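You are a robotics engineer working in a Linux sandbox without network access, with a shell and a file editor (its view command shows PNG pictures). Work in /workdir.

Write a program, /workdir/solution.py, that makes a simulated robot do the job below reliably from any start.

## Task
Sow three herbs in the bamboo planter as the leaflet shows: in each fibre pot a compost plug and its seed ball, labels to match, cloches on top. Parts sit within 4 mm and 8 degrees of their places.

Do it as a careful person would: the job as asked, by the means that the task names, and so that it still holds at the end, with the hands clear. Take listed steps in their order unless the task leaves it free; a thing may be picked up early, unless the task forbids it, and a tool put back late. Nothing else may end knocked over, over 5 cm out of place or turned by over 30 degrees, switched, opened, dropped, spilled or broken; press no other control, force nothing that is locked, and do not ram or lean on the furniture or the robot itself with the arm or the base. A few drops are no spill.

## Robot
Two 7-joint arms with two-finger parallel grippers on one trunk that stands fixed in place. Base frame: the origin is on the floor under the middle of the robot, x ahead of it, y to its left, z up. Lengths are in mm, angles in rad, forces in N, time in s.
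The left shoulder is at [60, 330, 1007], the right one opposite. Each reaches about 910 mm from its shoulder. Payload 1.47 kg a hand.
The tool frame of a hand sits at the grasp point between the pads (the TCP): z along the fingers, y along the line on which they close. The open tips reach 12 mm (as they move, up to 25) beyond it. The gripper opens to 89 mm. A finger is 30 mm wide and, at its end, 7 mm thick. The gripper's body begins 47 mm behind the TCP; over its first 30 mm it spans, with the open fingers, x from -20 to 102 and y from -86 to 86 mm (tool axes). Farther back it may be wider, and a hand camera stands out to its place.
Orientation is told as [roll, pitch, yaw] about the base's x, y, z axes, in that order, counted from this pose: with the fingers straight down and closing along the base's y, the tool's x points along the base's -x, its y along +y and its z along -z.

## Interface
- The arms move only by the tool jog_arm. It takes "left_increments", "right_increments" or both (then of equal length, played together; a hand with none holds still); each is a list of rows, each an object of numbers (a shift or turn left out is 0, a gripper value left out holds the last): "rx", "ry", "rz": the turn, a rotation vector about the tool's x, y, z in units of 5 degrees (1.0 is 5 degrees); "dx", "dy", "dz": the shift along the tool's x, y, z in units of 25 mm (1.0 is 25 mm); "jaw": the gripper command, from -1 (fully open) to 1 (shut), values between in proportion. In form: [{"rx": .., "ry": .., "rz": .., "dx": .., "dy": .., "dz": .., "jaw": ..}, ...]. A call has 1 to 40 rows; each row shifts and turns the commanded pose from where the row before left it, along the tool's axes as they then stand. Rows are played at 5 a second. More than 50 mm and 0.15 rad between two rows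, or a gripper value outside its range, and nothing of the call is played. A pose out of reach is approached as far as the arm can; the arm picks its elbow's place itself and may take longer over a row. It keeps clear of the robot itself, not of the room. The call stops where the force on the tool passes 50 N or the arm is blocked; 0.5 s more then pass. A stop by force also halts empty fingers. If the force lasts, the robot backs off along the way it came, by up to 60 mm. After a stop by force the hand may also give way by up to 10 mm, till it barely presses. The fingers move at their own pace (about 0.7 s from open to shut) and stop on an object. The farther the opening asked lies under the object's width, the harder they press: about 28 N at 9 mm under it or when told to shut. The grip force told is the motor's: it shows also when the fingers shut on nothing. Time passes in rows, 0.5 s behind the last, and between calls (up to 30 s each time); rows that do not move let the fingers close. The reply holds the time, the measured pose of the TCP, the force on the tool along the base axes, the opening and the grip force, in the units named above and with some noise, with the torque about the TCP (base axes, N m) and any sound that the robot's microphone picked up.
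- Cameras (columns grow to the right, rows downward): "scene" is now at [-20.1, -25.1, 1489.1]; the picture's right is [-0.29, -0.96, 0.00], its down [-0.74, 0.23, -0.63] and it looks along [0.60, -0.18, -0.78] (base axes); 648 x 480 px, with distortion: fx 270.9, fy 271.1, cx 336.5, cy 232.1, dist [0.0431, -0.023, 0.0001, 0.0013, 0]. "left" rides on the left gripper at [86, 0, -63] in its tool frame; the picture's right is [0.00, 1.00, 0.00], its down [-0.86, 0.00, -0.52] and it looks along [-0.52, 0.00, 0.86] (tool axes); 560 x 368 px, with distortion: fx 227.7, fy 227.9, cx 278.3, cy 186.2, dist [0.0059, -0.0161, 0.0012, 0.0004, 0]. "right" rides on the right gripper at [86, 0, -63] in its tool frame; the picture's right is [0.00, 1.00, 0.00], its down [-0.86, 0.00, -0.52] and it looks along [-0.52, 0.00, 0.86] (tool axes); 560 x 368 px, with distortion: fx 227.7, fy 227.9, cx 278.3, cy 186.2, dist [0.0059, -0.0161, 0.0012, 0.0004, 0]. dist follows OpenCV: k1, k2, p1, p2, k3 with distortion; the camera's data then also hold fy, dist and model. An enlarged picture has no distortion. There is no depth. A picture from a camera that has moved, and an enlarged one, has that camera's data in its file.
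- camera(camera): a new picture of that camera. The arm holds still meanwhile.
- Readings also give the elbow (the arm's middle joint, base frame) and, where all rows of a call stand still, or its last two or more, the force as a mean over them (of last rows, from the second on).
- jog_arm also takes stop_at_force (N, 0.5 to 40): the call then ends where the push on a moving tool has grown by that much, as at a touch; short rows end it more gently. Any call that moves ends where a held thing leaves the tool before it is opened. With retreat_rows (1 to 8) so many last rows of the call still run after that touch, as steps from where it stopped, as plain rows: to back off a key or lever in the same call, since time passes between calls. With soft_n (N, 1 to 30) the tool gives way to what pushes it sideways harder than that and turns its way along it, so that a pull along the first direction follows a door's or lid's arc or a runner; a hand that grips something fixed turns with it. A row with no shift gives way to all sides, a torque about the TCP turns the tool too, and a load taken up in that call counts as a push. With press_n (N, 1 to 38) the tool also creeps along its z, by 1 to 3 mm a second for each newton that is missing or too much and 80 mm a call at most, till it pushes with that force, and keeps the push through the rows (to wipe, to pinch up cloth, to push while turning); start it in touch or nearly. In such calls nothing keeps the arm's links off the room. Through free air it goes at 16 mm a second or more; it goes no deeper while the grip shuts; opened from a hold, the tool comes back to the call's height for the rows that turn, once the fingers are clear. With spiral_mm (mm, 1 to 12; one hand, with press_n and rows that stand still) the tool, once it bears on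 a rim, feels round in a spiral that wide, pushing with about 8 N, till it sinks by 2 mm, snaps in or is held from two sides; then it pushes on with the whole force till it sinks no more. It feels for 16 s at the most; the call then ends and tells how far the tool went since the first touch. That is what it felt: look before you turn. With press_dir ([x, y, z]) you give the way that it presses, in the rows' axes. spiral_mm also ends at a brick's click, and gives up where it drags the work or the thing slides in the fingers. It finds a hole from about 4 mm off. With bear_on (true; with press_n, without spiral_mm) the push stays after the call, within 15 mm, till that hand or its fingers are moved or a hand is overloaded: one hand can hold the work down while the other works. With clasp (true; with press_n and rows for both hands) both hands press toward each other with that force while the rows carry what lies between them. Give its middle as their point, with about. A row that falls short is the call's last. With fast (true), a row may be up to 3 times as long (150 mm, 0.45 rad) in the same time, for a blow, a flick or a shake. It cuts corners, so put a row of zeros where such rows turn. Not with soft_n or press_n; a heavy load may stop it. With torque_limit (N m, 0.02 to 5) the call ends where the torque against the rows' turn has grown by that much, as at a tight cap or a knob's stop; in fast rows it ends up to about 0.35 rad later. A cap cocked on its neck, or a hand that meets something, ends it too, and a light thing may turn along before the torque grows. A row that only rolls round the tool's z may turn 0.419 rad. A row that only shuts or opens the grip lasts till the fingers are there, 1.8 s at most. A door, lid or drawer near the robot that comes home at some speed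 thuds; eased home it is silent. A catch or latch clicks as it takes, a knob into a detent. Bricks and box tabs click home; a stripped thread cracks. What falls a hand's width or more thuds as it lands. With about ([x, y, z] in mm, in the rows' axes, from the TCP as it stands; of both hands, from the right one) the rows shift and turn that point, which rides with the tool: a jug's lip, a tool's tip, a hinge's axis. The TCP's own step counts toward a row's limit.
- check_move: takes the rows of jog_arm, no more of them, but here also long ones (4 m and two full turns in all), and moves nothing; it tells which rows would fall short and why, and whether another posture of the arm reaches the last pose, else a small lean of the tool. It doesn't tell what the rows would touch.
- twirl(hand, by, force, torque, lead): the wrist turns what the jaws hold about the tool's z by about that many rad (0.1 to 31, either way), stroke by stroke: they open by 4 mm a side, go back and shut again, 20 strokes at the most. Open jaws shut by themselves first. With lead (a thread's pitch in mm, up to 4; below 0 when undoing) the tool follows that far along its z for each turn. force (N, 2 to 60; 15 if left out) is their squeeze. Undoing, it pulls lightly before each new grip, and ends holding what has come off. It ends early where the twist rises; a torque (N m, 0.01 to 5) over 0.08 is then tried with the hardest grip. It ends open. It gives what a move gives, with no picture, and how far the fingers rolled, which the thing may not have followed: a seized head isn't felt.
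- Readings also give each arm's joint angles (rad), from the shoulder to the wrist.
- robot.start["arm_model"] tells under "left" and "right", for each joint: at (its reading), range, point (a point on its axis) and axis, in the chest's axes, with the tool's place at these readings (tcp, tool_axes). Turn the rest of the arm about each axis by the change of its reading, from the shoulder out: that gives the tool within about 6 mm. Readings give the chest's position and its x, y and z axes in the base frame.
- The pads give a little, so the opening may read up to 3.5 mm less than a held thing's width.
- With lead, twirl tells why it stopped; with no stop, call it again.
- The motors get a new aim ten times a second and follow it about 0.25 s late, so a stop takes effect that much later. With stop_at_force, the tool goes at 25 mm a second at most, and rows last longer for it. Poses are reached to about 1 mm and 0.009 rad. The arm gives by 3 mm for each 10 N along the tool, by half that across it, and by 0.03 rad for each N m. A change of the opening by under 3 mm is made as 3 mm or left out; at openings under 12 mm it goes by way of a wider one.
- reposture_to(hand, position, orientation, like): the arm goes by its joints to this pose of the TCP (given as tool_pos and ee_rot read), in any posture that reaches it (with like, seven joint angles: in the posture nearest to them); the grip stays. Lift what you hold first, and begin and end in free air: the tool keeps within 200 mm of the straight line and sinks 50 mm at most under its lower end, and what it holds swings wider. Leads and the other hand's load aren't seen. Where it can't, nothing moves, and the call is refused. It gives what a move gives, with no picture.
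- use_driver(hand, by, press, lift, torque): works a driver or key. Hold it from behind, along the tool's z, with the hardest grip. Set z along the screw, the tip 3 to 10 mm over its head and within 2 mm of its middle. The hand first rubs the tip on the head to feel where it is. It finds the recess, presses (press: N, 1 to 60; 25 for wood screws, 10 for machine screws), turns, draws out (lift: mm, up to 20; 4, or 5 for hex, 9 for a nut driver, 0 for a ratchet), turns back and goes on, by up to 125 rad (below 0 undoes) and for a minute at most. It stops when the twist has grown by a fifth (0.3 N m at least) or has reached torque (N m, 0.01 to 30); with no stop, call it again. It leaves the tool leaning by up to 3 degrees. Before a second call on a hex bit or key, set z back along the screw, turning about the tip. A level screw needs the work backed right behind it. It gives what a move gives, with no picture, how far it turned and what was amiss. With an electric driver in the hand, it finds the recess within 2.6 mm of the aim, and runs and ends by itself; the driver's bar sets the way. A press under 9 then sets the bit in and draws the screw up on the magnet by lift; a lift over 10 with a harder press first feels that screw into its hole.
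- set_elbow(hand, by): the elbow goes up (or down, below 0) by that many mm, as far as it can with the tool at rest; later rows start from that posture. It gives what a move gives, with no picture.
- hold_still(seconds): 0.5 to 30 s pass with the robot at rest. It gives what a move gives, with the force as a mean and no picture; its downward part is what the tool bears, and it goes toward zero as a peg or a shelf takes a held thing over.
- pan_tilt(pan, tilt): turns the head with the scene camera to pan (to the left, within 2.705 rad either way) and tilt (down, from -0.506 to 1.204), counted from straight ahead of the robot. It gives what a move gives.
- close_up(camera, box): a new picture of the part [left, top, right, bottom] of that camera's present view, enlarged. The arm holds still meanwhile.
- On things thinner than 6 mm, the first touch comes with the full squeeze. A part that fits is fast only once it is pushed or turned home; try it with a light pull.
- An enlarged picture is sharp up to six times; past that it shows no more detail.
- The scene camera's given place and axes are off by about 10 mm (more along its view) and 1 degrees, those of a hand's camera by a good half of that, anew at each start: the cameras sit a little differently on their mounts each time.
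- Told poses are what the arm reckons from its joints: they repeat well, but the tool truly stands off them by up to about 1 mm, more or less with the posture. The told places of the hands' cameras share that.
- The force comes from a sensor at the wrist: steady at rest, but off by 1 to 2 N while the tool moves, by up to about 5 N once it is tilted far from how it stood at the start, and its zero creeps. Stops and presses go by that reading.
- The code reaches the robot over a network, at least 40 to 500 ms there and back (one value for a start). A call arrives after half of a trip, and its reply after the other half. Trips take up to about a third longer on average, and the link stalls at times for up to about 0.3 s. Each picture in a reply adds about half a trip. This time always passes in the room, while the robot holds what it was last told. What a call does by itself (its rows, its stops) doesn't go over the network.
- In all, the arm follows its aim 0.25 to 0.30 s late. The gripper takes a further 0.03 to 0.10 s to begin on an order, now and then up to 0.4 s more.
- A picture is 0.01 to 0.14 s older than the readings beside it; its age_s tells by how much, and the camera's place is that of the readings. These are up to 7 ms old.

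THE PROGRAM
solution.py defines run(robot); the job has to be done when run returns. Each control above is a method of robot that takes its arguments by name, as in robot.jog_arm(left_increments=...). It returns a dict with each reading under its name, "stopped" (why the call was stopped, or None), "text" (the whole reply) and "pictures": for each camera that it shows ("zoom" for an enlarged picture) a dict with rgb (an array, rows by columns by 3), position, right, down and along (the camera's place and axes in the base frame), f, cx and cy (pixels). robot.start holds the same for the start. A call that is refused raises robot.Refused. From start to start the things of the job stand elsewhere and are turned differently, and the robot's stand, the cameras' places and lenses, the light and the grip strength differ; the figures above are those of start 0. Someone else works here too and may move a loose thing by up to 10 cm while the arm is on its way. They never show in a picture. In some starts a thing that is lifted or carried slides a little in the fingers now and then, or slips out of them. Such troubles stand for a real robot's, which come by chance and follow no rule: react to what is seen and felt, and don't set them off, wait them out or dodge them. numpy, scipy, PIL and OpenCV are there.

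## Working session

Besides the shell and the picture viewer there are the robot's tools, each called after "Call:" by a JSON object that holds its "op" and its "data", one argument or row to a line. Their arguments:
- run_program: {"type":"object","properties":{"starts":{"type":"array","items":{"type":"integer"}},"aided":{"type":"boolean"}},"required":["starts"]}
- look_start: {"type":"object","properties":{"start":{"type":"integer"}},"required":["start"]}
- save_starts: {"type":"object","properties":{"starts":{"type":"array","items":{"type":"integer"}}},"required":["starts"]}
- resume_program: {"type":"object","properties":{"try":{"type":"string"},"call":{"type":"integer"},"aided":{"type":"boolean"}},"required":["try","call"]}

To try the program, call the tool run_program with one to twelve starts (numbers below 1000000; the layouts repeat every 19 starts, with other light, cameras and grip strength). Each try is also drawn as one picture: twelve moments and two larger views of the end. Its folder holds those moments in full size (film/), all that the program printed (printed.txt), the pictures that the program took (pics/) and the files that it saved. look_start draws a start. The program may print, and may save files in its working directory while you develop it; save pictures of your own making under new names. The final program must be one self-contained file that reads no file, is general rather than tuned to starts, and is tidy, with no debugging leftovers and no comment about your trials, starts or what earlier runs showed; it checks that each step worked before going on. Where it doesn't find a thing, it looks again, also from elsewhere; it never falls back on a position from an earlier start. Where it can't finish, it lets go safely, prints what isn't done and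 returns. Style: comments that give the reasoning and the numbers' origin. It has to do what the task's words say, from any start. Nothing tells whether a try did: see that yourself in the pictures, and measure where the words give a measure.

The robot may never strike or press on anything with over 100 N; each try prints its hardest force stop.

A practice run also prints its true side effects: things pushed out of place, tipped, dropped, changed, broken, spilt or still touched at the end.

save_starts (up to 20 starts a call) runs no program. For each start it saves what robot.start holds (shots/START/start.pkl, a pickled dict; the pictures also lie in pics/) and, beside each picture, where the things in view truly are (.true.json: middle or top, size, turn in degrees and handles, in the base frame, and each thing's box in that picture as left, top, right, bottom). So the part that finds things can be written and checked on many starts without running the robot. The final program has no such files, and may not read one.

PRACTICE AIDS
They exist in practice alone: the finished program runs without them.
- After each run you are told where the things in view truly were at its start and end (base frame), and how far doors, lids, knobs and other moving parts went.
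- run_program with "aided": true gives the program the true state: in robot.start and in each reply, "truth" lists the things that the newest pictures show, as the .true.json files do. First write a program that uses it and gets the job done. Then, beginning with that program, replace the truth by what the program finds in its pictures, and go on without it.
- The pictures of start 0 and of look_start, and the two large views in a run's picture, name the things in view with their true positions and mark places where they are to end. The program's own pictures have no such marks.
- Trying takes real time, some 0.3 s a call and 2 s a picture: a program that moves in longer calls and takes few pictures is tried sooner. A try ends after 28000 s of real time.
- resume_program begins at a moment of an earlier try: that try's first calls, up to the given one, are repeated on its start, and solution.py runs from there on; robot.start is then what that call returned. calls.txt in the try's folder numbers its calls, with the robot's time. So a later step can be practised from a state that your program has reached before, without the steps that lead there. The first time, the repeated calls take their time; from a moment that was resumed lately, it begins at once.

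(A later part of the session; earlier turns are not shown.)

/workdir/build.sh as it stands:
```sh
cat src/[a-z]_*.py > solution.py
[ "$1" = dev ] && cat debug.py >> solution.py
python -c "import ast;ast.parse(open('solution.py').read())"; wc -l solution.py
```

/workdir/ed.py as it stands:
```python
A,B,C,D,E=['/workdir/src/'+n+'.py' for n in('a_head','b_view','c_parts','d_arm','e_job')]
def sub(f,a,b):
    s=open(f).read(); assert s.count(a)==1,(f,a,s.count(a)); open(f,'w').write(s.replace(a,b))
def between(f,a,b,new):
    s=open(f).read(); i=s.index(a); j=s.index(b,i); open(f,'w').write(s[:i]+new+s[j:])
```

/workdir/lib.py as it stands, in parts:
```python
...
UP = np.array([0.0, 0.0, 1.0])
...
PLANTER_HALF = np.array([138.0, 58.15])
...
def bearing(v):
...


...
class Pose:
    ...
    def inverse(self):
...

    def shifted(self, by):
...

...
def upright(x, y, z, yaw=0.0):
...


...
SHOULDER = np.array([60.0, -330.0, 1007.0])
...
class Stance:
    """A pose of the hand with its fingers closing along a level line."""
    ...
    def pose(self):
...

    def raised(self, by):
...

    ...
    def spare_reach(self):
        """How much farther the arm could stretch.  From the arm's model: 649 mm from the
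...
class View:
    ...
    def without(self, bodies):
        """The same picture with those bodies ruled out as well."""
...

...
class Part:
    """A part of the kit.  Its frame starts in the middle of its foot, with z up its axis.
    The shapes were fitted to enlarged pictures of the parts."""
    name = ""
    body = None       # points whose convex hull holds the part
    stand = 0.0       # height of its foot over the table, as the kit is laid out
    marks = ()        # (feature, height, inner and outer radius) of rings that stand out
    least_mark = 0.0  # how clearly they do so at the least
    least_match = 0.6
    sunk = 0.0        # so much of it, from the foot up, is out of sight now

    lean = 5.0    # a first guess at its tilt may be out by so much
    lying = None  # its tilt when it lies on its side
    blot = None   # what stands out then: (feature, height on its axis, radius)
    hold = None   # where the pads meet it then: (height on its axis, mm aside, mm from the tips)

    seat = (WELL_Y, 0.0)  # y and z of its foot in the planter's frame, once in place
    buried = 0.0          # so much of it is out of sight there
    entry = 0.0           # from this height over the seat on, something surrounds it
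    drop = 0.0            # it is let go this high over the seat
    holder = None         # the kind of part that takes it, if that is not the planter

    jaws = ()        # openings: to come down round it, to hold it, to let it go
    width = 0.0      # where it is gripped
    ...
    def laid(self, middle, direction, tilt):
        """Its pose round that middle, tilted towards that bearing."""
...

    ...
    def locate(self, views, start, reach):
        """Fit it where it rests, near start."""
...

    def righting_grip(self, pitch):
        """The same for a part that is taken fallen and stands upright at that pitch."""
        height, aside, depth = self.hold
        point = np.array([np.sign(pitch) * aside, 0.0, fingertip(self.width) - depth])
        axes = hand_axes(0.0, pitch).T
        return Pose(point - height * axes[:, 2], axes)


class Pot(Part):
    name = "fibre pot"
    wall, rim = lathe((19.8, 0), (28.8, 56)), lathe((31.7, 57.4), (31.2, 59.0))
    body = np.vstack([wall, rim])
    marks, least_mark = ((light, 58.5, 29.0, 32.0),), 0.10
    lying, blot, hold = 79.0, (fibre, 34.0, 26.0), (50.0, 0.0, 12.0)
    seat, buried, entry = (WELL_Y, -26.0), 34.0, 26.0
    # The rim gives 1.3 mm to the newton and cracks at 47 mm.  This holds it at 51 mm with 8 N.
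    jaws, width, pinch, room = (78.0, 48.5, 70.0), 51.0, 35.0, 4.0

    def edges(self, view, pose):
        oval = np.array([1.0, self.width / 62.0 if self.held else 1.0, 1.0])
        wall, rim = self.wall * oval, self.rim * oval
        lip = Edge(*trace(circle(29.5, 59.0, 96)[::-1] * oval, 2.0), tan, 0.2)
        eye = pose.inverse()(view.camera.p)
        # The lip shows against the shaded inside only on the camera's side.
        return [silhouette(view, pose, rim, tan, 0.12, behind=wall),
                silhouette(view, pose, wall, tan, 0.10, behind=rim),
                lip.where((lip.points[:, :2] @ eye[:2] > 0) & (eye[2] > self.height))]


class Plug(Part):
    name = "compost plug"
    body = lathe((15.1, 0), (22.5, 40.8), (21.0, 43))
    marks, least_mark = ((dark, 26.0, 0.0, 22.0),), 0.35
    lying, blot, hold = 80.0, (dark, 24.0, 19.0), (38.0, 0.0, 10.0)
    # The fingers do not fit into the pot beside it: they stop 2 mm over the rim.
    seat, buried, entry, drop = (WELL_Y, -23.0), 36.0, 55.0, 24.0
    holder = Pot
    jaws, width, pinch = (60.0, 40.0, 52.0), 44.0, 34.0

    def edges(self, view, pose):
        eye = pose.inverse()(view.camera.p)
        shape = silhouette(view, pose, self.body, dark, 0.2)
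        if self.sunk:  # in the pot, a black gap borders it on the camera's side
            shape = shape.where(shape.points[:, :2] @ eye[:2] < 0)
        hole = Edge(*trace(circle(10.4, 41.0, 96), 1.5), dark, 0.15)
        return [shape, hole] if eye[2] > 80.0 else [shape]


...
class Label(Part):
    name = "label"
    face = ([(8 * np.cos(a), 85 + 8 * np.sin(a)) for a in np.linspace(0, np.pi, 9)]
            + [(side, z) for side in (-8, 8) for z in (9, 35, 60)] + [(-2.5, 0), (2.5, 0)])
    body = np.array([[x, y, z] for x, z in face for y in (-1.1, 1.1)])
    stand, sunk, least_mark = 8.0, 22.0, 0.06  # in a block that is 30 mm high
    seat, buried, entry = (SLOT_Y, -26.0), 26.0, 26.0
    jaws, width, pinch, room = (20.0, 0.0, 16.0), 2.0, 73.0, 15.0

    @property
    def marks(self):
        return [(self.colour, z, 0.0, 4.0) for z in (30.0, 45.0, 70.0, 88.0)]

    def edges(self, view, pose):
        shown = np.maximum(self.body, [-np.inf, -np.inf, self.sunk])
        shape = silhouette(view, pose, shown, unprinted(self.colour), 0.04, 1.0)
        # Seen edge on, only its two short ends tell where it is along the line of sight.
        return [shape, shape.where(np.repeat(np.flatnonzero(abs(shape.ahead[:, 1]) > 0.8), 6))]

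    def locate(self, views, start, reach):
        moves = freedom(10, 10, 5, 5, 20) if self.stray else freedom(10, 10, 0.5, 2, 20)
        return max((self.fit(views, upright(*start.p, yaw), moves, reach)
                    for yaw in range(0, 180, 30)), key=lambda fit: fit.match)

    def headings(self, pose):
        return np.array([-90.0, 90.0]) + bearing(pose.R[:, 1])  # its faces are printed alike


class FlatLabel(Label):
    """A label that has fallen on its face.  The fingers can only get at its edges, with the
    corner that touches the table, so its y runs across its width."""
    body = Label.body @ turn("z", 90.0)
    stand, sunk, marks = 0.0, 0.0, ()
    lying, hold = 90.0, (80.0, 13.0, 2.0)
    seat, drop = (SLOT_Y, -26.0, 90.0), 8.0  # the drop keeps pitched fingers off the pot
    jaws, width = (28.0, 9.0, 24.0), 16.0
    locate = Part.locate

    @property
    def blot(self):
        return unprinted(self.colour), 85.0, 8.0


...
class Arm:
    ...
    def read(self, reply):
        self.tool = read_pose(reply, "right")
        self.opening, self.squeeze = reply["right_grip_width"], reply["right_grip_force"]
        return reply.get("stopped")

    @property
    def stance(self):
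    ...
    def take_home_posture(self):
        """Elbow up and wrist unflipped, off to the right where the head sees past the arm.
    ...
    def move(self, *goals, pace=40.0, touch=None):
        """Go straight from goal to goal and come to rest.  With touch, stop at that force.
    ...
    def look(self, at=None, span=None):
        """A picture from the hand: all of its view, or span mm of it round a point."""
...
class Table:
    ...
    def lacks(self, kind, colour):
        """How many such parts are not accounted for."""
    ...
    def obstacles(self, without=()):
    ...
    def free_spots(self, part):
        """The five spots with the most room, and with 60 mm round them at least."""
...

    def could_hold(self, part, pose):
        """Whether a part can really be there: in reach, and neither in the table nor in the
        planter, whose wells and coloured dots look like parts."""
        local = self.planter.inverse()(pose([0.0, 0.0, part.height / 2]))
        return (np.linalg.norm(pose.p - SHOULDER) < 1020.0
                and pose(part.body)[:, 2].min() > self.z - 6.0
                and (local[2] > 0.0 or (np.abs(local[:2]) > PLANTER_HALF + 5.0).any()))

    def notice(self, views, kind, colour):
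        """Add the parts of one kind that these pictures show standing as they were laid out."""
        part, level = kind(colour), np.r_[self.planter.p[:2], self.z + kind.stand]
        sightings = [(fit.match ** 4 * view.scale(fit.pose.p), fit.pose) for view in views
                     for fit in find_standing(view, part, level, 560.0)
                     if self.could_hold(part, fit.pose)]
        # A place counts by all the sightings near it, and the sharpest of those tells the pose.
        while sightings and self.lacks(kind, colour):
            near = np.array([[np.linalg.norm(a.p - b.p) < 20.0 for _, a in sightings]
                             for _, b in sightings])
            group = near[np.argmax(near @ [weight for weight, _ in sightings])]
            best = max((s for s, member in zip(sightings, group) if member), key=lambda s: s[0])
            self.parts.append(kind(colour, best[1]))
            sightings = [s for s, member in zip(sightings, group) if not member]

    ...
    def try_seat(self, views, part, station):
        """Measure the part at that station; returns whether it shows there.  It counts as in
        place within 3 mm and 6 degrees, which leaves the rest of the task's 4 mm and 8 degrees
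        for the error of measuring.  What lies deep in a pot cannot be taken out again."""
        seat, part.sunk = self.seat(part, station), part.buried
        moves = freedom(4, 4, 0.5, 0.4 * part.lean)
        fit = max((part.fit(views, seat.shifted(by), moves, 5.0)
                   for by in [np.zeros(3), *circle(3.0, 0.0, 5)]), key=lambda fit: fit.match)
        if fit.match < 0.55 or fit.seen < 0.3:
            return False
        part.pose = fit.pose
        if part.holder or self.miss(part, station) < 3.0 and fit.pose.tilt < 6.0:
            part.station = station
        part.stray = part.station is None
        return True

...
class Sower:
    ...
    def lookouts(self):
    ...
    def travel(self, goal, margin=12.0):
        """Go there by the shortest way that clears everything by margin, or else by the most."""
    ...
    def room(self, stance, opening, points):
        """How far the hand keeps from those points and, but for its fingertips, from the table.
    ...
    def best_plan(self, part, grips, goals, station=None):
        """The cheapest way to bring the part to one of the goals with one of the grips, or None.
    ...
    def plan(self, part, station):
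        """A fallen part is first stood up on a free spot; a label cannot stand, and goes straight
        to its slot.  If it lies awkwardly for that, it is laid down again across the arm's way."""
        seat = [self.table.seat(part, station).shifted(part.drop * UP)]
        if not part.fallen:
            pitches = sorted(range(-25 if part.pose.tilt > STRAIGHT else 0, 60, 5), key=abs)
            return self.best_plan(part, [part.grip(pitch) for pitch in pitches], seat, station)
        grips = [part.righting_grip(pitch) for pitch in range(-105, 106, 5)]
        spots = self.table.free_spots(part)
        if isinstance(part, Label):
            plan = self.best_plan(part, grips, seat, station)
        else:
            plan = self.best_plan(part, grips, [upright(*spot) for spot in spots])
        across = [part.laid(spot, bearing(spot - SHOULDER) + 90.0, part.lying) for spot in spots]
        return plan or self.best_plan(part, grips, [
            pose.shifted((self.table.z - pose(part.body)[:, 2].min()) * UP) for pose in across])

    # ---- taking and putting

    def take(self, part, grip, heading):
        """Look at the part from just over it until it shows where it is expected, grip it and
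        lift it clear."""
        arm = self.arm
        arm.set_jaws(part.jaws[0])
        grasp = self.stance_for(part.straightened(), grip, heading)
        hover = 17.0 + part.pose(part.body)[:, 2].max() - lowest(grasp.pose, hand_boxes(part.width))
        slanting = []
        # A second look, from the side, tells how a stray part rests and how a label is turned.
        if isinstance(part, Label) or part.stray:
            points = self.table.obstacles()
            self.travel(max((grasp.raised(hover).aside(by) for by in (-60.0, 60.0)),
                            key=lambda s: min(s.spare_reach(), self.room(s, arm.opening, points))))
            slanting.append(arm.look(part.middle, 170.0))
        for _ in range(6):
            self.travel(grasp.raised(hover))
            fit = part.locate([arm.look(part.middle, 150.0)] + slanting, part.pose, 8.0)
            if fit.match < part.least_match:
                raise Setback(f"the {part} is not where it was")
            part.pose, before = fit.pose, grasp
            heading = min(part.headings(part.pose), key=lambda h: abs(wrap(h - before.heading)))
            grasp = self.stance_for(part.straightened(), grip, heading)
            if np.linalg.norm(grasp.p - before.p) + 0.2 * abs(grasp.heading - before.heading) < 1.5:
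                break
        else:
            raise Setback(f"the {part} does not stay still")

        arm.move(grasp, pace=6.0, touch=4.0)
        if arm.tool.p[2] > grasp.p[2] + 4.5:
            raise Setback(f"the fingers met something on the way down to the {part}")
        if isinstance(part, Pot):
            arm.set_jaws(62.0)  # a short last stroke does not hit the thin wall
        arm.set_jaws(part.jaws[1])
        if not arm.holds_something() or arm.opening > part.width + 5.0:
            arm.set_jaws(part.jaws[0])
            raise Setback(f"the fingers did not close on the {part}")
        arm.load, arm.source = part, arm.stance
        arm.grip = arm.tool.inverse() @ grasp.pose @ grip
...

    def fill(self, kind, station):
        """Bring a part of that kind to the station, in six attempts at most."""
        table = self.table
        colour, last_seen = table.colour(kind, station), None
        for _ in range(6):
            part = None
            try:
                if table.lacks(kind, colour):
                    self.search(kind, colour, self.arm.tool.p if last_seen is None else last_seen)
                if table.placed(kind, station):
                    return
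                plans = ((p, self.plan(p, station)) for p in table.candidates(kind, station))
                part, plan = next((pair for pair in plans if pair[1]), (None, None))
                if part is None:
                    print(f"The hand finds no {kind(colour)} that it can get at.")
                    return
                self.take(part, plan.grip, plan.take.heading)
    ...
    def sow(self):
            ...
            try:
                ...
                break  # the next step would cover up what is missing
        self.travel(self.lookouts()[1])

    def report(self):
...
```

```bash
cd /workdir && python - <<'EOF'
from ed import *
sub(C,"    least_match = 0.6\n","    least_match = 0.6  # share of its outline that has to be found where it is loose\n    least_seated = 0.5  # and in its place, where more of it is in shade\n")
sub(C,"    stand, sunk, least_mark = 8.0, 22.0, 0.06  # in a block that is 30 mm high\n","    stand, sunk = 8.0, 22.0  # in a block that is 30 mm high\n    least_mark, least_seated = 0.06, 0.72\n")
sub(C,"""    hold = None   # where the pads meet it then: (height on its axis, mm aside, mm from the tips)
""","""    holds = ()    # heights on its axis at which it can be taken then, the best first
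    bite = None   # where that point lies on the pads: (mm aside, mm from the tips)
""")
between(C,"    def righting_grip(self, pitch):","        point = np.array(",'''    def righting_grip(self, pitch, height):
        """The same for a part that is taken fallen and stands upright at that pitch."""
        aside, depth = self.bite
''')
sub(C,"    lying, blot, hold = 79.0, (fibre, 34.0, 26.0), (50.0, 0.0, 12.0)","    lying, blot, holds, bite = 79.0, (fibre, 34.0, 26.0), (50.0,), (0.0, 12.0)")
sub(C,"    lying, blot, hold = 80.0, (dark, 24.0, 19.0), (38.0, 0.0, 10.0)","    lying, blot, holds, bite = 80.0, (dark, 24.0, 19.0), (38.0,), (0.0, 10.0)")
sub(C,"    lying, hold = 90.0, (80.0, 13.0, 2.0)","    lying, holds, bite = 90.0, (80.0, 60.0, 40.0, 15.0), (13.0, 2.0)")
sub(C,"    jaws, width = (28.0, 9.0, 24.0), 16.0","    jaws, width = (23.0, 9.0, 23.0), 16.0")
sub(E,"if fit.match < 0.55 or fit.seen < 0.3:","if fit.match < part.least_seated or fit.seen < 0.3:")
between(E,"        grips = [part.righting_grip(pitch) for pitch","    # ---- taking and putting",'''        spots = self.table.free_spots(part)
        across = [part.laid(spot, bearing(spot - SHOULDER) + 90.0, part.lying) for spot in spots]
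        across = [pose.shifted((self.table.z - pose(part.body)[:, 2].min()) * UP) for pose in across]
        best = (seat, station) if isinstance(part, Label) else ([upright(*s) for s in spots], None)
        choices = [(part.holds[0], *best)] + [(height, across, None) for height in part.holds]
        plans = (self.best_plan(part, [part.righting_grip(pitch, height)
                                       for pitch in range(-105, 106, 5)], goals, place)
                 for height, goals, place in choices)
        return next(filter(None, plans), None)

''')
between(E,"        slanting = []\n","            if fit.match < part.least_match:",'''        slanting = []
        # A second look, from the side, tells how a stray part rests and how a label is turned.
        if isinstance(part, Label) or part.stray:
            points = self.table.obstacles()
            sides = [grasp.raised(hover).aside(by) for by in (-60.0, 60.0)]
            self.travel(max(sides, key=lambda side: min(
                side.spare_reach(), self.room(side, arm.opening, points))))
            slanting.append(self.table.showing(part, arm.look(part.middle, 170.0)))
        for _ in range(6):
            self.travel(grasp.raised(hover))
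            view = self.table.showing(part, arm.look(part.middle, 150.0))
            fit = part.locate([view] + slanting, part.pose, 8.0)
''')
sub(E,"        if arm.tool.p[2] > grasp.p[2] + 4.5:\n","        # The grip on a flat label is meant to end on what it lies on.\n        if arm.tool.p[2] > grasp.p[2] + (8.0 if isinstance(part, FlatLabel) else 4.5):\n")
between(E,"    def could_hold(self, part, pose):","    def notice(self",'''    def showing(self, part, view):
        """The picture without the pots and cloches that stand in front of that part."""
        def distance(other):
            return np.linalg.norm(other.middle - view.camera.p)

        return view.without([p.pose(p.body) for p in self.parts
                             if isinstance(p, (Pot, Cloche)) and distance(p) < distance(part)])

    def could_hold(self, part, pose):
        """Whether a part can really be there: in reach, on the table or on something low that
        stands there, and not inside the planter, whose wells and coloured dots look like parts."""
        middle = self.planter.inverse()(pose([0.0, 0.0, part.height / 2]))
        beside = (np.abs(middle[:2]) - PLANTER_HALF).max()
        over_table = pose(part.body)[:, 2].min() - self.z
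        return (np.linalg.norm(pose.p - SHOULDER) < 1020.0
                and -6.0 < over_table < (18.0 if beside > 150.0 else 80.0)
                and (middle[2] > 0.0 or beside > 5.0))

''')
sub(D,'''        self.opening, self.squeeze = reply["right_grip_width"], reply["right_grip_force"]
''','''        self.opening, self.squeeze = reply["right_grip_width"], reply["right_grip_force"]
        self.wrist_flipped = reply["right_joint angles"][5] < 0.0
''')
sub(E,'''            try:
                if table.lacks(kind, colour):''','''            try:
                self.unflip()
                if table.lacks(kind, colour):''')
sub(E,'''    def fill(self, kind, station):''','''    def unflip(self):
        """A steep pitch can take the wrist through its straight pose, onto a branch that does
        not reach the whole table.  The way back by the joints starts over the leaflet's height."""
        arm = self.arm
        if arm.wrist_flipped:
            high = arm.stance.raised(self.table.z + 330.0 - arm.tool.p[2])
            arm.move(Stance(high.p + 0.15 * (SHOULDER - high.p) * [1.0, 1.0, 0.0],
                            high.heading, high.pitch))
            if arm.tool.p[2] > self.table.z + 250.0:
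                arm.take_home_posture()

    def fill(self, kind, station):''')
sub(E,"        self.travel(self.lookouts()[1])\n","        self.unflip()\n        self.travel(self.lookouts()[1])\n")
EOF
awk 'length>100{print FILENAME": "FNR}' src/*.py; cat runs/0{23,30}_*/log.txt | grep -oE "q \[[^]]*\]" | tr -d '[]q' | awk '{for(i=1;i<=7;i++){if(NR==1||$i<mn[i])mn[i]=$i; if(NR==1||$i>mx[i])mx[i]=$i}} END{for(i=1;i<=7;i++) printf "%s..%s ",mn[i],mx[i]; print ""}'
```

```text
src/e_job.py: 396
-1.4..0.6 -0.4..1.3 -0.3..2.1 0.8..2.7 -1.3..0.5 0.4..1.5 -2...2.8 
```

```bash
cd /workdir && python - <<'EOF'
from ed import *
sub(E,'''        across = [part.laid(spot, bearing(spot - SHOULDER) + 90.0, part.lying) for spot in spots]
        across = [pose.shifted((self.table.z - pose(part.body)[:, 2].min()) * UP) for pose in across]
''','''        across = [part.laid(spot, bearing(spot - SHOULDER) + 90.0, part.lying) for spot in spots]
        across = [p.shifted((self.table.z - p(part.body)[:, 2].min()) * UP) for p in across]
''')
EOF
sh build.sh dev; ls runs/030_start17/film | head -30 | tr '\n' ' '; ls runs/030_start17/pics | tail -3; du -sh runs; df -h . | tail -1
```

```text
1739 solution.py
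00_0s.png 01_21s.png 02_52s.png 03_85s.png 04_110s.png 05_138s.png 06_164s.png 07_206s.png 08_255s.png 09_315s.png 10_392s.png 11_477s.png 289_zoom.png
294_zoom.json
294_zoom.png
3.7G	runs
/dev/vda        252G  5.2G   77G   7% /
```

Call:
{"op": "run_program", "data": {
  "starts": [19]
}}

```text
start 19: the program ran to its end; ended at 432 s after 241 calls; force stops 0; side effects: none; picture: runs/036_start19/film.png
truly, at the start (base frame, mm): bamboo planter middle [674.0, -210.0, 757.0], turned -43.0 degrees; fibre pot middle [415.0, -159.0, 769.0], turned -40.0 degrees; compost plug middle [337.0, -95.0, 761.0], turned -16.0 degrees; red seed ball middle [547.0, -326.0, 761.0], turned -36.0 degrees; red basil label middle [666.0, -356.0, 794.0], turned -44.0 degrees; clear cloche middle [720.0, -494.0, 780.0], turned -43.0 degrees; fibre pot middle [475.0, -88.0, 769.0], turned -46.0 degrees; compost plug middle [404.0, -31.0, 761.0], turned -44.0 degrees; yellow seed ball middle [466.0, -267.0, 761.0], turned -36.0 degrees; yellow dill label middle [702.0, -391.0, 794.0], turned -44.0 degrees; clear cloche middle [826.0, -371.0, 780.0], turned -29.0 degrees; fibre pot middle [633.0, 6.0, 769.0], turned -67.0 degrees; compost plug middle [471.0, 27.0, 761.0], turned -17.0 degrees; blue seed ball middle [506.0, -297.0, 761.0], turned -36.0 degrees; blue parsley label middle [630.0, -322.0, 794.0], turned -44.0 degrees; clear cloche middle [847.0, -565.0, 780.0], turned -40.0 degrees
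truly, at the end (base frame, mm): bamboo planter middle [674.0, -210.0, 757.0], turned -43.0 degrees; fibre pot middle [603.0, -158.0, 777.0], turned -39.0 degrees; compost plug middle [602.0, -160.0, 772.0], turned -16.0 degrees; red seed ball middle [603.0, -159.0, 791.0], turned -36.0 degrees; red basil label middle [641.0, -117.0, 794.0], turned -43.0 degrees; clear cloche middle [667.0, -218.0, 814.0], turned -43.0 degrees; fibre pot middle [667.0, -217.0, 777.0], turned -16.0 degrees; compost plug middle [666.0, -219.0, 772.0], turned -44.0 degrees; yellow seed ball middle [667.0, -218.0, 791.0], turned -36.0 degrees; yellow dill label middle [704.0, -178.0, 794.0], turned -43.0 degrees; clear cloche middle [602.0, -158.0, 814.0], turned -59.0 degrees; fibre pot middle [731.0, -279.0, 777.0], turned -65.0 degrees; compost plug middle [732.0, -279.0, 772.0], turned -18.0 degrees; blue seed ball middle [732.0, -278.0, 791.0], turned -36.0 degrees; blue parsley label middle [770.0, -237.0, 794.0], turned -43.0 degrees; clear cloche middle [730.0, -278.0, 814.0], turned -55.0 degrees
```

Call:
{"op": "run_program", "data": {
  "starts": [21,22,25,35,37,24,26,28,31,27]
}}

```text
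start 21: the program ran to its end; ended at 522 s after 259 calls; force stops 0; side effects: none; picture: runs/037_start21/film.png
truly, at the start (base frame, mm): bamboo planter middle [650.0, -238.0, 757.0], turned -51.0 degrees; fibre pot middle [393.0, -155.0, 769.0], turned -65.0 degrees; compost plug middle [311.0, -63.0, 761.0], turned -13.0 degrees; red seed ball middle [531.0, -322.0, 761.0], turned -44.0 degrees; red basil label middle [626.0, -399.0, 794.0], turned -52.0 degrees; clear cloche middle [736.0, -513.0, 780.0], turned -48.0 degrees; fibre pot middle [475.0, -97.0, 769.0], turned -37.0 degrees; compost plug middle [407.0, -55.0, 761.0], turned -38.0 degrees; yellow seed ball middle [459.0, -253.0, 761.0], turned -44.0 degrees; yellow dill label middle [657.0, -438.0, 794.0], turned -52.0 degrees; clear cloche middle [848.0, -357.0, 780.0], turned -48.0 degrees; fibre pot middle [542.0, -25.0, 769.0], turned -34.0 degrees; compost plug middle [487.0, 55.0, 761.0], turned -9.0 degrees; blue seed ball middle [495.0, -288.0, 761.0], turned -44.0 degrees; blue parsley label middle [595.0, -360.0, 794.0], turned -52.0 degrees; clear cloche middle [867.0, -540.0, 780.0], turned -28.0 degrees
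truly, at the end (base frame, mm): bamboo planter middle [650.0, -239.0, 757.0], turned -51.0 degrees; fibre pot middle [587.0, -177.0, 777.0], turned -63.0 degrees; compost plug middle [586.0, -177.0, 772.0], turned -12.0 degrees; red seed ball middle [586.0, -176.0, 791.0], turned -29.0 degrees; red basil label middle [631.0, -142.0, 794.0], turned -51.0 degrees; clear cloche middle [642.0, -245.0, 814.0], turned -48.0 degrees; fibre pot middle [698.0, -314.0, 777.0], turned -37.0 degrees; compost plug middle [698.0, -314.0, 772.0], turned -36.0 degrees; yellow seed ball middle [643.0, -244.0, 791.0], turned -44.0 degrees; yellow dill label middle [687.0, -210.0, 794.0], turned -51.0 degrees; clear cloche middle [586.0, -177.0, 814.0], turned -78.0 degrees; fibre pot middle [643.0, -245.0, 777.0], turned -33.0 degrees; compost plug middle [643.0, -245.0, 772.0], turned -7.0 degrees; blue seed ball middle [699.0, -314.0, 791.0], turned -29.0 degrees; blue parsley label middle [741.0, -280.0, 794.0], turned -51.0 degrees; clear cloche middle [697.0, -314.0, 814.0], turned -57.0 degrees
Station 2: the yellow label slipped out of the fingers.

start 22: the program ran to its end; ended at 438 s after 267 calls; force stops 0; side effects: none; picture: runs/037_start22/film.png
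truly, at the start (base frame, mm): bamboo planter middle [659.0, -210.0, 757.0], turned -38.0 degrees; fibre pot middle [410.0, -175.0, 769.0], turned -47.0 degrees; compost plug middle [315.0, -103.0, 761.0], turned -37.0 degrees; red seed ball middle [547.0, -287.0, 761.0], turned -28.0 degrees; red basil label middle [650.0, -374.0, 794.0], turned -42.0 degrees; clear cloche middle [742.0, -470.0, 780.0], turned -43.0 degrees; fibre pot middle [481.0, -95.0, 769.0], turned -35.0 degrees; compost plug middle [379.0, -71.0, 761.0], turned -55.0 degrees; yellow seed ball middle [459.0, -239.0, 761.0], turned -28.0 degrees; yellow dill label middle [687.0, -407.0, 794.0], turned -42.0 degrees; clear cloche middle [803.0, -366.0, 780.0], turned -19.0 degrees; fibre pot middle [565.0, 23.0, 769.0], turned -71.0 degrees; compost plug middle [448.0, 67.0, 761.0], turned -58.0 degrees; blue seed ball middle [503.0, -263.0, 761.0], turned -28.0 degrees; blue parsley label middle [613.0, -340.0, 794.0], turned -42.0 degrees; clear cloche middle [895.0, -510.0, 780.0], turned -22.0 degrees
truly, at the end (base frame, mm): bamboo planter middle [659.0, -210.0, 757.0], turned -38.0 degrees; fibre pot middle [651.0, -220.0, 777.0], turned -48.0 degrees; compost plug middle [584.0, -167.0, 772.0], turned -33.0 degrees; red seed ball middle [583.0, -166.0, 791.0], turned 2.0 degrees; red basil label middle [619.0, -118.0, 794.0], turned -38.0 degrees; clear cloche middle [651.0, -218.0, 814.0], turned -43.0 degrees; fibre pot middle [722.0, -275.0, 777.0], turned -34.0 degrees; compost plug middle [721.0, -274.0, 772.0], turned -89.0 degrees; yellow seed ball middle [653.0, -220.0, 791.0], turned -29.0 degrees; yellow dill label middle [687.0, -174.0, 794.0], turned -38.0 degrees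; clear cloche middle [583.0, -164.0, 814.0], turned -49.0 degrees; fibre pot middle [584.0, -166.0, 777.0], turned -70.0 degrees; compost plug middle [653.0, -220.0, 772.0], turned -63.0 degrees; blue seed ball middle [722.0, -274.0, 791.0], turned -28.0 degrees; blue parsley label middle [756.0, -229.0, 794.0], turned -38.0 degrees; clear cloche middle [722.0, -273.0, 814.0], turned -36.0 degrees
Station 3: the blue label slipped out of the fingers.

start 25: the program ran to its end; ended at 443 s after 249 calls; force stops 0; side effects: none; picture: runs/037_start25/film.png
truly, at the start (base frame, mm): bamboo planter middle [642.0, -233.0, 757.0], turned -33.0 degrees; fibre pot middle [408.0, -159.0, 769.0], turned -52.0 degrees; compost plug middle [311.0, -74.0, 761.0], turned -54.0 degrees; red seed ball middle [523.0, -292.0, 761.0], turned -43.0 degrees; red basil label middle [611.0, -388.0, 794.0], turned -47.0 degrees; clear cloche middle [761.0, -519.0, 780.0], turned -35.0 degrees; fibre pot middle [469.0, -92.0, 769.0], turned -43.0 degrees; compost plug middle [375.0, -39.0, 761.0], turned -60.0 degrees; yellow seed ball middle [450.0, -224.0, 761.0], turned -43.0 degrees; yellow dill label middle [644.0, -425.0, 794.0], turned -47.0 degrees; clear cloche middle [900.0, -318.0, 780.0], turned -34.0 degrees; fibre pot middle [526.0, -19.0, 769.0], turned -56.0 degrees; compost plug middle [444.0, 28.0, 761.0], turned -14.0 degrees; blue seed ball middle [486.0, -258.0, 761.0], turned -43.0 degrees; blue parsley label middle [577.0, -351.0, 794.0], turned -47.0 degrees; clear cloche middle [893.0, -490.0, 780.0], turned -41.0 degrees
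truly, at the end (base frame, mm): bamboo planter middle [642.0, -233.0, 757.0], turned -33.0 degrees; fibre pot middle [636.0, -243.0, 777.0], turned -51.0 degrees; compost plug middle [563.0, -193.0, 772.0], turned -53.0 degrees; red seed ball middle [563.0, -194.0, 791.0], turned 3.0 degrees; red basil label middle [592.0, -147.0, 794.0], turned -33.0 degrees; clear cloche middle [635.0, -240.0, 814.0], turned -35.0 degrees; fibre pot middle [710.0, -288.0, 777.0], turned -74.0 degrees; compost plug middle [637.0, -242.0, 772.0], turned -61.0 degrees; yellow seed ball middle [637.0, -242.0, 791.0], turned -43.0 degrees; yellow dill label middle [666.0, -195.0, 794.0], turned -33.0 degrees; clear cloche middle [563.0, -194.0, 814.0], turned -49.0 degrees; fibre pot middle [562.0, -194.0, 777.0], turned -56.0 degrees; compost plug middle [710.0, -290.0, 772.0], turned -16.0 degrees; blue seed ball middle [711.0, -289.0, 791.0], turned -71.0 degrees; blue parsley label middle [741.0, -242.0, 794.0], turned -33.0 degrees; clear cloche middle [710.0, -290.0, 814.0], turned -56.0 degrees

start 35: the program ran to its end; ended at 497 s after 234 calls; force stops 0; side effects: none; picture: runs/037_start35/film.png
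truly, at the start (base frame, mm): bamboo planter middle [649.0, -228.0, 757.0], turned -57.0 degrees; fibre pot middle [388.0, -159.0, 769.0], turned -48.0 degrees; compost plug middle [335.0, -97.0, 761.0], turned -51.0 degrees; red seed ball middle [543.0, -303.0, 761.0], turned -38.0 degrees; red basil label middle [638.0, -406.0, 794.0], turned -43.0 degrees; clear cloche middle [756.0, -507.0, 780.0], turned -54.0 degrees; fibre pot middle [482.0, -105.0, 769.0], turned -45.0 degrees; compost plug middle [418.0, -71.0, 761.0], turned -45.0 degrees; yellow seed ball middle [464.0, -241.0, 761.0], turned -38.0 degrees; yellow dill label middle [674.0, -440.0, 794.0], turned -43.0 degrees; clear cloche middle [792.0, -381.0, 780.0], turned -57.0 degrees; fibre pot middle [522.0, -14.0, 769.0], turned -43.0 degrees; compost plug middle [479.0, 56.0, 761.0], turned -32.0 degrees; blue seed ball middle [504.0, -272.0, 761.0], turned -38.0 degrees; blue parsley label middle [601.0, -373.0, 794.0], turned -43.0 degrees; clear cloche middle [857.0, -557.0, 780.0], turned -29.0 degrees
truly, at the end (base frame, mm): bamboo planter middle [649.0, -229.0, 757.0], turned -57.0 degrees; fibre pot middle [592.0, -161.0, 777.0], turned -47.0 degrees; compost plug middle [592.0, -161.0, 772.0], turned -48.0 degrees; red seed ball middle [593.0, -162.0, 791.0], turned -23.0 degrees; red basil label middle [640.0, -130.0, 794.0], turned -57.0 degrees; clear cloche middle [641.0, -234.0, 814.0], turned -69.0 degrees; fibre pot middle [688.0, -308.0, 777.0], turned -45.0 degrees; compost plug middle [688.0, -309.0, 772.0], turned -46.0 degrees; yellow seed ball middle [640.0, -235.0, 791.0], turned -38.0 degrees; yellow dill label middle [688.0, -204.0, 794.0], turned -57.0 degrees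; clear cloche middle [592.0, -162.0, 814.0], turned -87.0 degrees; fibre pot middle [640.0, -234.0, 777.0], turned -44.0 degrees; compost plug middle [640.0, -234.0, 772.0], turned -33.0 degrees; blue seed ball middle [689.0, -309.0, 791.0], turned -38.0 degrees; blue parsley label middle [736.0, -278.0, 794.0], turned -57.0 degrees; clear cloche middle [688.0, -309.0, 814.0], turned -59.0 degrees

start 37: the program ran to its end; ended at 422 s after 252 calls; force stops 0; side effects: none; picture: runs/037_start37/film.png
truly, at the start (base frame, mm): bamboo planter middle [655.0, -230.0, 757.0], turned -34.0 degrees; fibre pot middle [402.0, -157.0, 769.0], turned -45.0 degrees; compost plug middle [338.0, -109.0, 761.0], turned -60.0 degrees; red seed ball middle [523.0, -291.0, 761.0], turned -40.0 degrees; red basil label middle [640.0, -403.0, 794.0], turned -42.0 degrees; clear cloche middle [756.0, -521.0, 780.0], turned -54.0 degrees; fibre pot middle [473.0, -89.0, 769.0], turned -42.0 degrees; compost plug middle [401.0, -37.0, 761.0], turned -63.0 degrees; yellow seed ball middle [447.0, -227.0, 761.0], turned -40.0 degrees; yellow dill label middle [676.0, -436.0, 794.0], turned -42.0 degrees; clear cloche middle [842.0, -346.0, 780.0], turned -36.0 degrees; fibre pot middle [540.0, -29.0, 769.0], turned -44.0 degrees; compost plug middle [478.0, 28.0, 761.0], turned -72.0 degrees; blue seed ball middle [485.0, -259.0, 761.0], turned -40.0 degrees; blue parsley label middle [603.0, -369.0, 794.0], turned -42.0 degrees; clear cloche middle [914.0, -462.0, 780.0], turned -21.0 degrees
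truly, at the end (base frame, mm): bamboo planter middle [655.0, -230.0, 757.0], turned -34.0 degrees; fibre pot middle [576.0, -189.0, 777.0], turned -45.0 degrees; compost plug middle [650.0, -240.0, 772.0], turned -61.0 degrees; red seed ball middle [577.0, -190.0, 791.0], turned -56.0 degrees; red basil label middle [606.0, -144.0, 794.0], turned -34.0 degrees; clear cloche middle [649.0, -239.0, 814.0], turned -53.0 degrees; fibre pot middle [649.0, -239.0, 777.0], turned -43.0 degrees; compost plug middle [723.0, -288.0, 772.0], turned -64.0 degrees; yellow seed ball middle [651.0, -240.0, 791.0], turned -43.0 degrees; yellow dill label middle [680.0, -192.0, 794.0], turned -34.0 degrees; clear cloche middle [576.0, -190.0, 814.0], turned -51.0 degrees; fibre pot middle [723.0, -288.0, 777.0], turned -59.0 degrees; compost plug middle [577.0, -190.0, 772.0], turned -77.0 degrees; blue seed ball middle [724.0, -288.0, 791.0], turned -40.0 degrees; blue parsley label middle [754.0, -240.0, 794.0], turned -34.0 degrees; clear cloche middle [722.0, -287.0, 814.0], turned -37.0 degrees
Station 3: the compost plug is not where it was.

start 24: the program ran to its end; ended at 453 s after 262 calls; force stops 0; side effects: none; picture: runs/037_start24/film.png
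truly, at the start (base frame, mm): bamboo planter middle [661.0, -236.0, 757.0], turned -56.0 degrees; fibre pot middle [401.0, -163.0, 769.0], turned -74.0 degrees; compost plug middle [332.0, -100.0, 761.0], turned -69.0 degrees; red seed ball middle [523.0, -323.0, 761.0], turned -45.0 degrees; red basil label middle [626.0, -393.0, 794.0], turned -48.0 degrees; clear cloche middle [746.0, -492.0, 780.0], turned -47.0 degrees; fibre pot middle [492.0, -119.0, 769.0], turned -37.0 degrees; compost plug middle [376.0, -37.0, 761.0], turned -45.0 degrees; yellow seed ball middle [452.0, -252.0, 761.0], turned -45.0 degrees; yellow dill label middle [659.0, -430.0, 794.0], turned -48.0 degrees; clear cloche middle [855.0, -355.0, 780.0], turned -39.0 degrees; fibre pot middle [604.0, 12.0, 769.0], turned -55.0 degrees; compost plug middle [519.0, 75.0, 761.0], turned -23.0 degrees; blue seed ball middle [487.0, -287.0, 761.0], turned -45.0 degrees; blue parsley label middle [592.0, -356.0, 794.0], turned -48.0 degrees; clear cloche middle [837.0, -564.0, 780.0], turned -51.0 degrees
truly, at the end (base frame, mm): bamboo planter middle [661.0, -236.0, 757.0], turned -56.0 degrees; fibre pot middle [603.0, -168.0, 777.0], turned -73.0 degrees; compost plug middle [700.0, -314.0, 772.0], turned -72.0 degrees; red seed ball middle [603.0, -169.0, 791.0], turned -45.0 degrees; red basil label middle [651.0, -137.0, 794.0], turned -56.0 degrees; clear cloche middle [651.0, -241.0, 814.0], turned -47.0 degrees; fibre pot middle [700.0, -316.0, 777.0], turned -38.0 degrees; compost plug middle [602.0, -168.0, 772.0], turned -47.0 degrees; yellow seed ball middle [652.0, -242.0, 791.0], turned -45.0 degrees; yellow dill label middle [699.0, -211.0, 794.0], turned -56.0 degrees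; clear cloche middle [602.0, -168.0, 814.0], turned -69.0 degrees; fibre pot middle [652.0, -241.0, 777.0], turned -55.0 degrees; compost plug middle [651.0, -242.0, 772.0], turned -20.0 degrees; blue seed ball middle [700.0, -315.0, 791.0], turned -45.0 degrees; blue parsley label middle [748.0, -284.0, 794.0], turned -56.0 degrees; clear cloche middle [700.0, -315.0, 814.0], turned -96.0 degrees
Station 1: the fibre pot is not where it was.

start 26: the program ran to its end; ended at 469 s after 248 calls; force stops 0; side effects: none; picture: runs/037_start26/film.png
truly, at the start (base frame, mm): bamboo planter middle [644.0, -226.0, 757.0], turned -54.0 degrees; fibre pot middle [411.0, -162.0, 769.0], turned -41.0 degrees; compost plug middle [332.0, -113.0, 761.0], turned -20.0 degrees; red seed ball middle [539.0, -293.0, 761.0], turned -43.0 degrees; red basil label middle [605.0, -399.0, 794.0], turned -46.0 degrees; clear cloche middle [742.0, -472.0, 780.0], turned -35.0 degrees; fibre pot middle [481.0, -109.0, 769.0], turned -42.0 degrees; compost plug middle [381.0, -53.0, 761.0], turned -30.0 degrees; yellow seed ball middle [466.0, -225.0, 761.0], turned -43.0 degrees; yellow dill label middle [640.0, -434.0, 794.0], turned -46.0 degrees; clear cloche middle [827.0, -337.0, 780.0], turned -58.0 degrees; fibre pot middle [604.0, 24.0, 769.0], turned -69.0 degrees; compost plug middle [452.0, 44.0, 761.0], turned -31.0 degrees; blue seed ball middle [503.0, -259.0, 761.0], turned -43.0 degrees; blue parsley label middle [570.0, -363.0, 794.0], turned -46.0 degrees; clear cloche middle [863.0, -513.0, 780.0], turned -23.0 degrees
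truly, at the end (base frame, mm): bamboo planter middle [644.0, -226.0, 757.0], turned -54.0 degrees; fibre pot middle [635.0, -233.0, 777.0], turned -42.0 degrees; compost plug middle [635.0, -233.0, 772.0], turned -17.0 degrees; red seed ball middle [584.0, -162.0, 791.0], turned -75.0 degrees; red basil label middle [629.0, -129.0, 794.0], turned -54.0 degrees; clear cloche middle [635.0, -232.0, 814.0], turned -35.0 degrees; fibre pot middle [686.0, -305.0, 777.0], turned -86.0 degrees; compost plug middle [686.0, -305.0, 772.0], turned -30.0 degrees; yellow seed ball middle [636.0, -233.0, 791.0], turned -43.0 degrees; yellow dill label middle [681.0, -200.0, 794.0], turned -54.0 degrees; clear cloche middle [583.0, -161.0, 814.0], turned -103.0 degrees; fibre pot middle [583.0, -161.0, 777.0], turned -69.0 degrees; compost plug middle [583.0, -161.0, 772.0], turned -31.0 degrees; blue seed ball middle [688.0, -305.0, 791.0], turned -44.0 degrees; blue parsley label middle [732.0, -271.0, 794.0], turned -54.0 degrees; clear cloche middle [686.0, -304.0, 814.0], turned -52.0 degrees

start 28: the program ran to its end; ended at 476 s after 262 calls; force stops 0; side effects: none; picture: runs/037_start28/film.png
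truly, at the start (base frame, mm): bamboo planter middle [664.0, -217.0, 757.0], turned -67.0 degrees; fibre pot middle [385.0, -145.0, 769.0], turned -38.0 degrees; compost plug middle [327.0, -76.0, 761.0], turned -36.0 degrees; red seed ball middle [525.0, -286.0, 761.0], turned -47.0 degrees; red basil label middle [604.0, -395.0, 794.0], turned -45.0 degrees; clear cloche middle [733.0, -472.0, 780.0], turned -45.0 degrees; fibre pot middle [498.0, -103.0, 769.0], turned -45.0 degrees; compost plug middle [382.0, -27.0, 761.0], turned -54.0 degrees; yellow seed ball middle [457.0, -213.0, 761.0], turned -47.0 degrees; yellow dill label middle [639.0, -430.0, 794.0], turned -45.0 degrees; clear cloche middle [829.0, -396.0, 780.0], turned -47.0 degrees; fibre pot middle [605.0, 23.0, 769.0], turned -51.0 degrees; compost plug middle [432.0, 36.0, 761.0], turned -54.0 degrees; blue seed ball middle [491.0, -249.0, 761.0], turned -47.0 degrees; blue parsley label middle [569.0, -359.0, 794.0], turned -45.0 degrees; clear cloche middle [817.0, -536.0, 780.0], turned -37.0 degrees
truly, at the end (base frame, mm): bamboo planter middle [664.0, -217.0, 757.0], turned -67.0 degrees; fibre pot middle [619.0, -141.0, 777.0], turned -42.0 degrees; compost plug middle [620.0, -142.0, 772.0], turned -39.0 degrees; red seed ball middle [619.0, -141.0, 791.0], turned -17.0 degrees; red basil label middle [673.0, -117.0, 794.0], turned -67.0 degrees; clear cloche middle [654.0, -222.0, 814.0], turned -46.0 degrees; fibre pot middle [689.0, -303.0, 777.0], turned -45.0 degrees; compost plug middle [689.0, -303.0, 772.0], turned -21.0 degrees; yellow seed ball middle [654.0, -222.0, 791.0], turned -47.0 degrees; yellow dill label middle [706.0, -199.0, 794.0], turned -67.0 degrees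; clear cloche middle [619.0, -141.0, 814.0], turned -77.0 degrees; fibre pot middle [654.0, -222.0, 777.0], turned -50.0 degrees; compost plug middle [654.0, -222.0, 772.0], turned -52.0 degrees; blue seed ball middle [689.0, -303.0, 791.0], turned -47.0 degrees; blue parsley label middle [742.0, -279.0, 794.0], turned -67.0 degrees; clear cloche middle [688.0, -302.0, 814.0], turned -67.0 degrees
Station 1: the fibre pot is not where it was.

start 31: the program ran to its end; ended at 371 s after 217 calls; force stops 0; side effects: none; picture: runs/037_start31/film.png
truly, at the start (base frame, mm): bamboo planter middle [644.0, -249.0, 757.0], turned -41.0 degrees; fibre pot middle [400.0, -137.0, 769.0], turned -49.0 degrees; compost plug middle [295.0, -88.0, 761.0], turned -31.0 degrees; red seed ball middle [525.0, -323.0, 761.0], turned -48.0 degrees; red basil label middle [632.0, -412.0, 794.0], turned -34.0 degrees; clear cloche middle [739.0, -503.0, 780.0], turned -41.0 degrees; fibre pot middle [482.0, -105.0, 769.0], turned -45.0 degrees; compost plug middle [360.0, -45.0, 761.0], turned -33.0 degrees; yellow seed ball middle [459.0, -248.0, 761.0], turned -48.0 degrees; yellow dill label middle [674.0, -440.0, 794.0], turned -34.0 degrees; clear cloche middle [831.0, -384.0, 780.0], turned -44.0 degrees; fibre pot middle [621.0, -14.0, 769.0], turned -32.0 degrees; compost plug middle [457.0, 19.0, 761.0], turned -32.0 degrees; blue seed ball middle [492.0, -285.0, 761.0], turned -48.0 degrees; blue parsley label middle [590.0, -385.0, 794.0], turned -34.0 degrees; clear cloche middle [836.0, -546.0, 780.0], turned -49.0 degrees
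truly, at the end (base frame, mm): bamboo planter middle [644.0, -249.0, 757.0], turned -41.0 degrees; fibre pot middle [570.0, -199.0, 777.0], turned -49.0 degrees; compost plug middle [571.0, -200.0, 772.0], turned -29.0 degrees; red seed ball middle [570.0, -201.0, 791.0], turned -78.0 degrees; red basil label middle [609.0, -156.0, 794.0], turned -41.0 degrees; clear cloche middle [739.0, -503.0, 780.0], turned -41.0 degrees; fibre pot middle [702.0, -316.0, 777.0], turned -61.0 degrees; compost plug middle [637.0, -258.0, 772.0], turned -30.0 degrees; yellow seed ball middle [637.0, -257.0, 791.0], turned -48.0 degrees; yellow dill label middle [675.0, -213.0, 794.0], turned -41.0 degrees; clear cloche middle [926.0, -329.0, 772.0], turned -20.0 degrees; fibre pot middle [637.0, -257.0, 777.0], turned -17.0 degrees; compost plug middle [704.0, -315.0, 772.0], turned -31.0 degrees; blue seed ball middle [703.0, -315.0, 791.0], turned -49.0 degrees; blue parsley label middle [741.0, -272.0, 794.0], turned -41.0 degrees; clear cloche middle [836.0, -546.0, 780.0], turned -49.0 degrees
Station 1: the cloche slipped out of the fingers.
Station 1: there is no free way.
Station 1: there is no free way.
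Station 1: there is no free way.
Station 1: there is no free way.
Station 1: there is no free way.
Station 2: there is no free way.
Station 2: there is no free way.
Station 2: there is no free way.
Station 2: there is no free way.
Station 2: there is no free way.
Station 2: there is no free way.
Station 3: there is no free way.
Station 3: there is no free way.
Station 3: there is no free way.
Station 3: there is no free way.
Station 3: there is no free way.
Station 3: there is no free way.
Station 1: there is no free way.
Station 1: there is no free way.
Station 1: there is no free way.
Station 1: there is no free way.
Station 1: there is no free way.
Station 1: there is no free way.
Station 2: there is no free way.
Station 2: there is no free way.
Station 2: there is no free way.
Station 2: there is no free way.
Station 2: there is no free way.
Station 2: there is no free way.
Station 3: there is no free way.
Station 3: there is no free way.
Station 3: there is no free way.
Station 3: there is no free way.
Station 3: there is no free way.
Station 3: there is no free way.
Not done: the cloche at station 1.
Not done: the cloche at station 2.
Not done: the cloche at station 3.

start 27: the program ran to its end; ended at 426 s after 246 calls; force stops 0; side effects: none; picture: runs/037_start27/film.png
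truly, at the start (base frame, mm): bamboo planter middle [659.0, -216.0, 757.0], turned -43.0 degrees; fibre pot middle [388.0, -172.0, 769.0], turned -46.0 degrees; compost plug middle [347.0, -93.0, 761.0], turned -31.0 degrees; red seed ball middle [552.0, -273.0, 761.0], turned -42.0 degrees; red basil label middle [654.0, -378.0, 794.0], turned -42.0 degrees; clear cloche middle [751.0, -473.0, 780.0], turned -46.0 degrees; fibre pot middle [492.0, -104.0, 769.0], turned -38.0 degrees; compost plug middle [401.0, -52.0, 761.0], turned -40.0 degrees; yellow seed ball middle [478.0, -207.0, 761.0], turned -42.0 degrees; yellow dill label middle [691.0, -411.0, 794.0], turned -42.0 degrees; clear cloche middle [883.0, -345.0, 780.0], turned -69.0 degrees; fibre pot middle [539.0, -25.0, 769.0], turned -60.0 degrees; compost plug middle [466.0, 55.0, 761.0], turned -60.0 degrees; blue seed ball middle [515.0, -240.0, 761.0], turned -42.0 degrees; blue parsley label middle [617.0, -344.0, 794.0], turned -42.0 degrees; clear cloche middle [849.0, -520.0, 780.0], turned -31.0 degrees
truly, at the end (base frame, mm): bamboo planter middle [659.0, -216.0, 757.0], turned -43.0 degrees; fibre pot middle [587.0, -163.0, 777.0], turned -47.0 degrees; compost plug middle [652.0, -223.0, 772.0], turned -29.0 degrees; red seed ball middle [588.0, -162.0, 791.0], turned -72.0 degrees; red basil label middle [626.0, -121.0, 794.0], turned -43.0 degrees; clear cloche middle [651.0, -223.0, 814.0], turned -46.0 degrees; fibre pot middle [717.0, -285.0, 777.0], turned -23.0 degrees; compost plug middle [717.0, -284.0, 772.0], turned -88.0 degrees; yellow seed ball middle [652.0, -224.0, 791.0], turned -42.0 degrees; yellow dill label middle [689.0, -183.0, 794.0], turned -43.0 degrees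; clear cloche middle [587.0, -163.0, 814.0], turned -99.0 degrees; fibre pot middle [651.0, -224.0, 777.0], turned -60.0 degrees; compost plug middle [588.0, -163.0, 772.0], turned -59.0 degrees; blue seed ball middle [717.0, -284.0, 791.0], turned -86.0 degrees; blue parsley label middle [755.0, -242.0, 794.0], turned -43.0 degrees; clear cloche middle [715.0, -284.0, 814.0], turned -61.0 degrees
```

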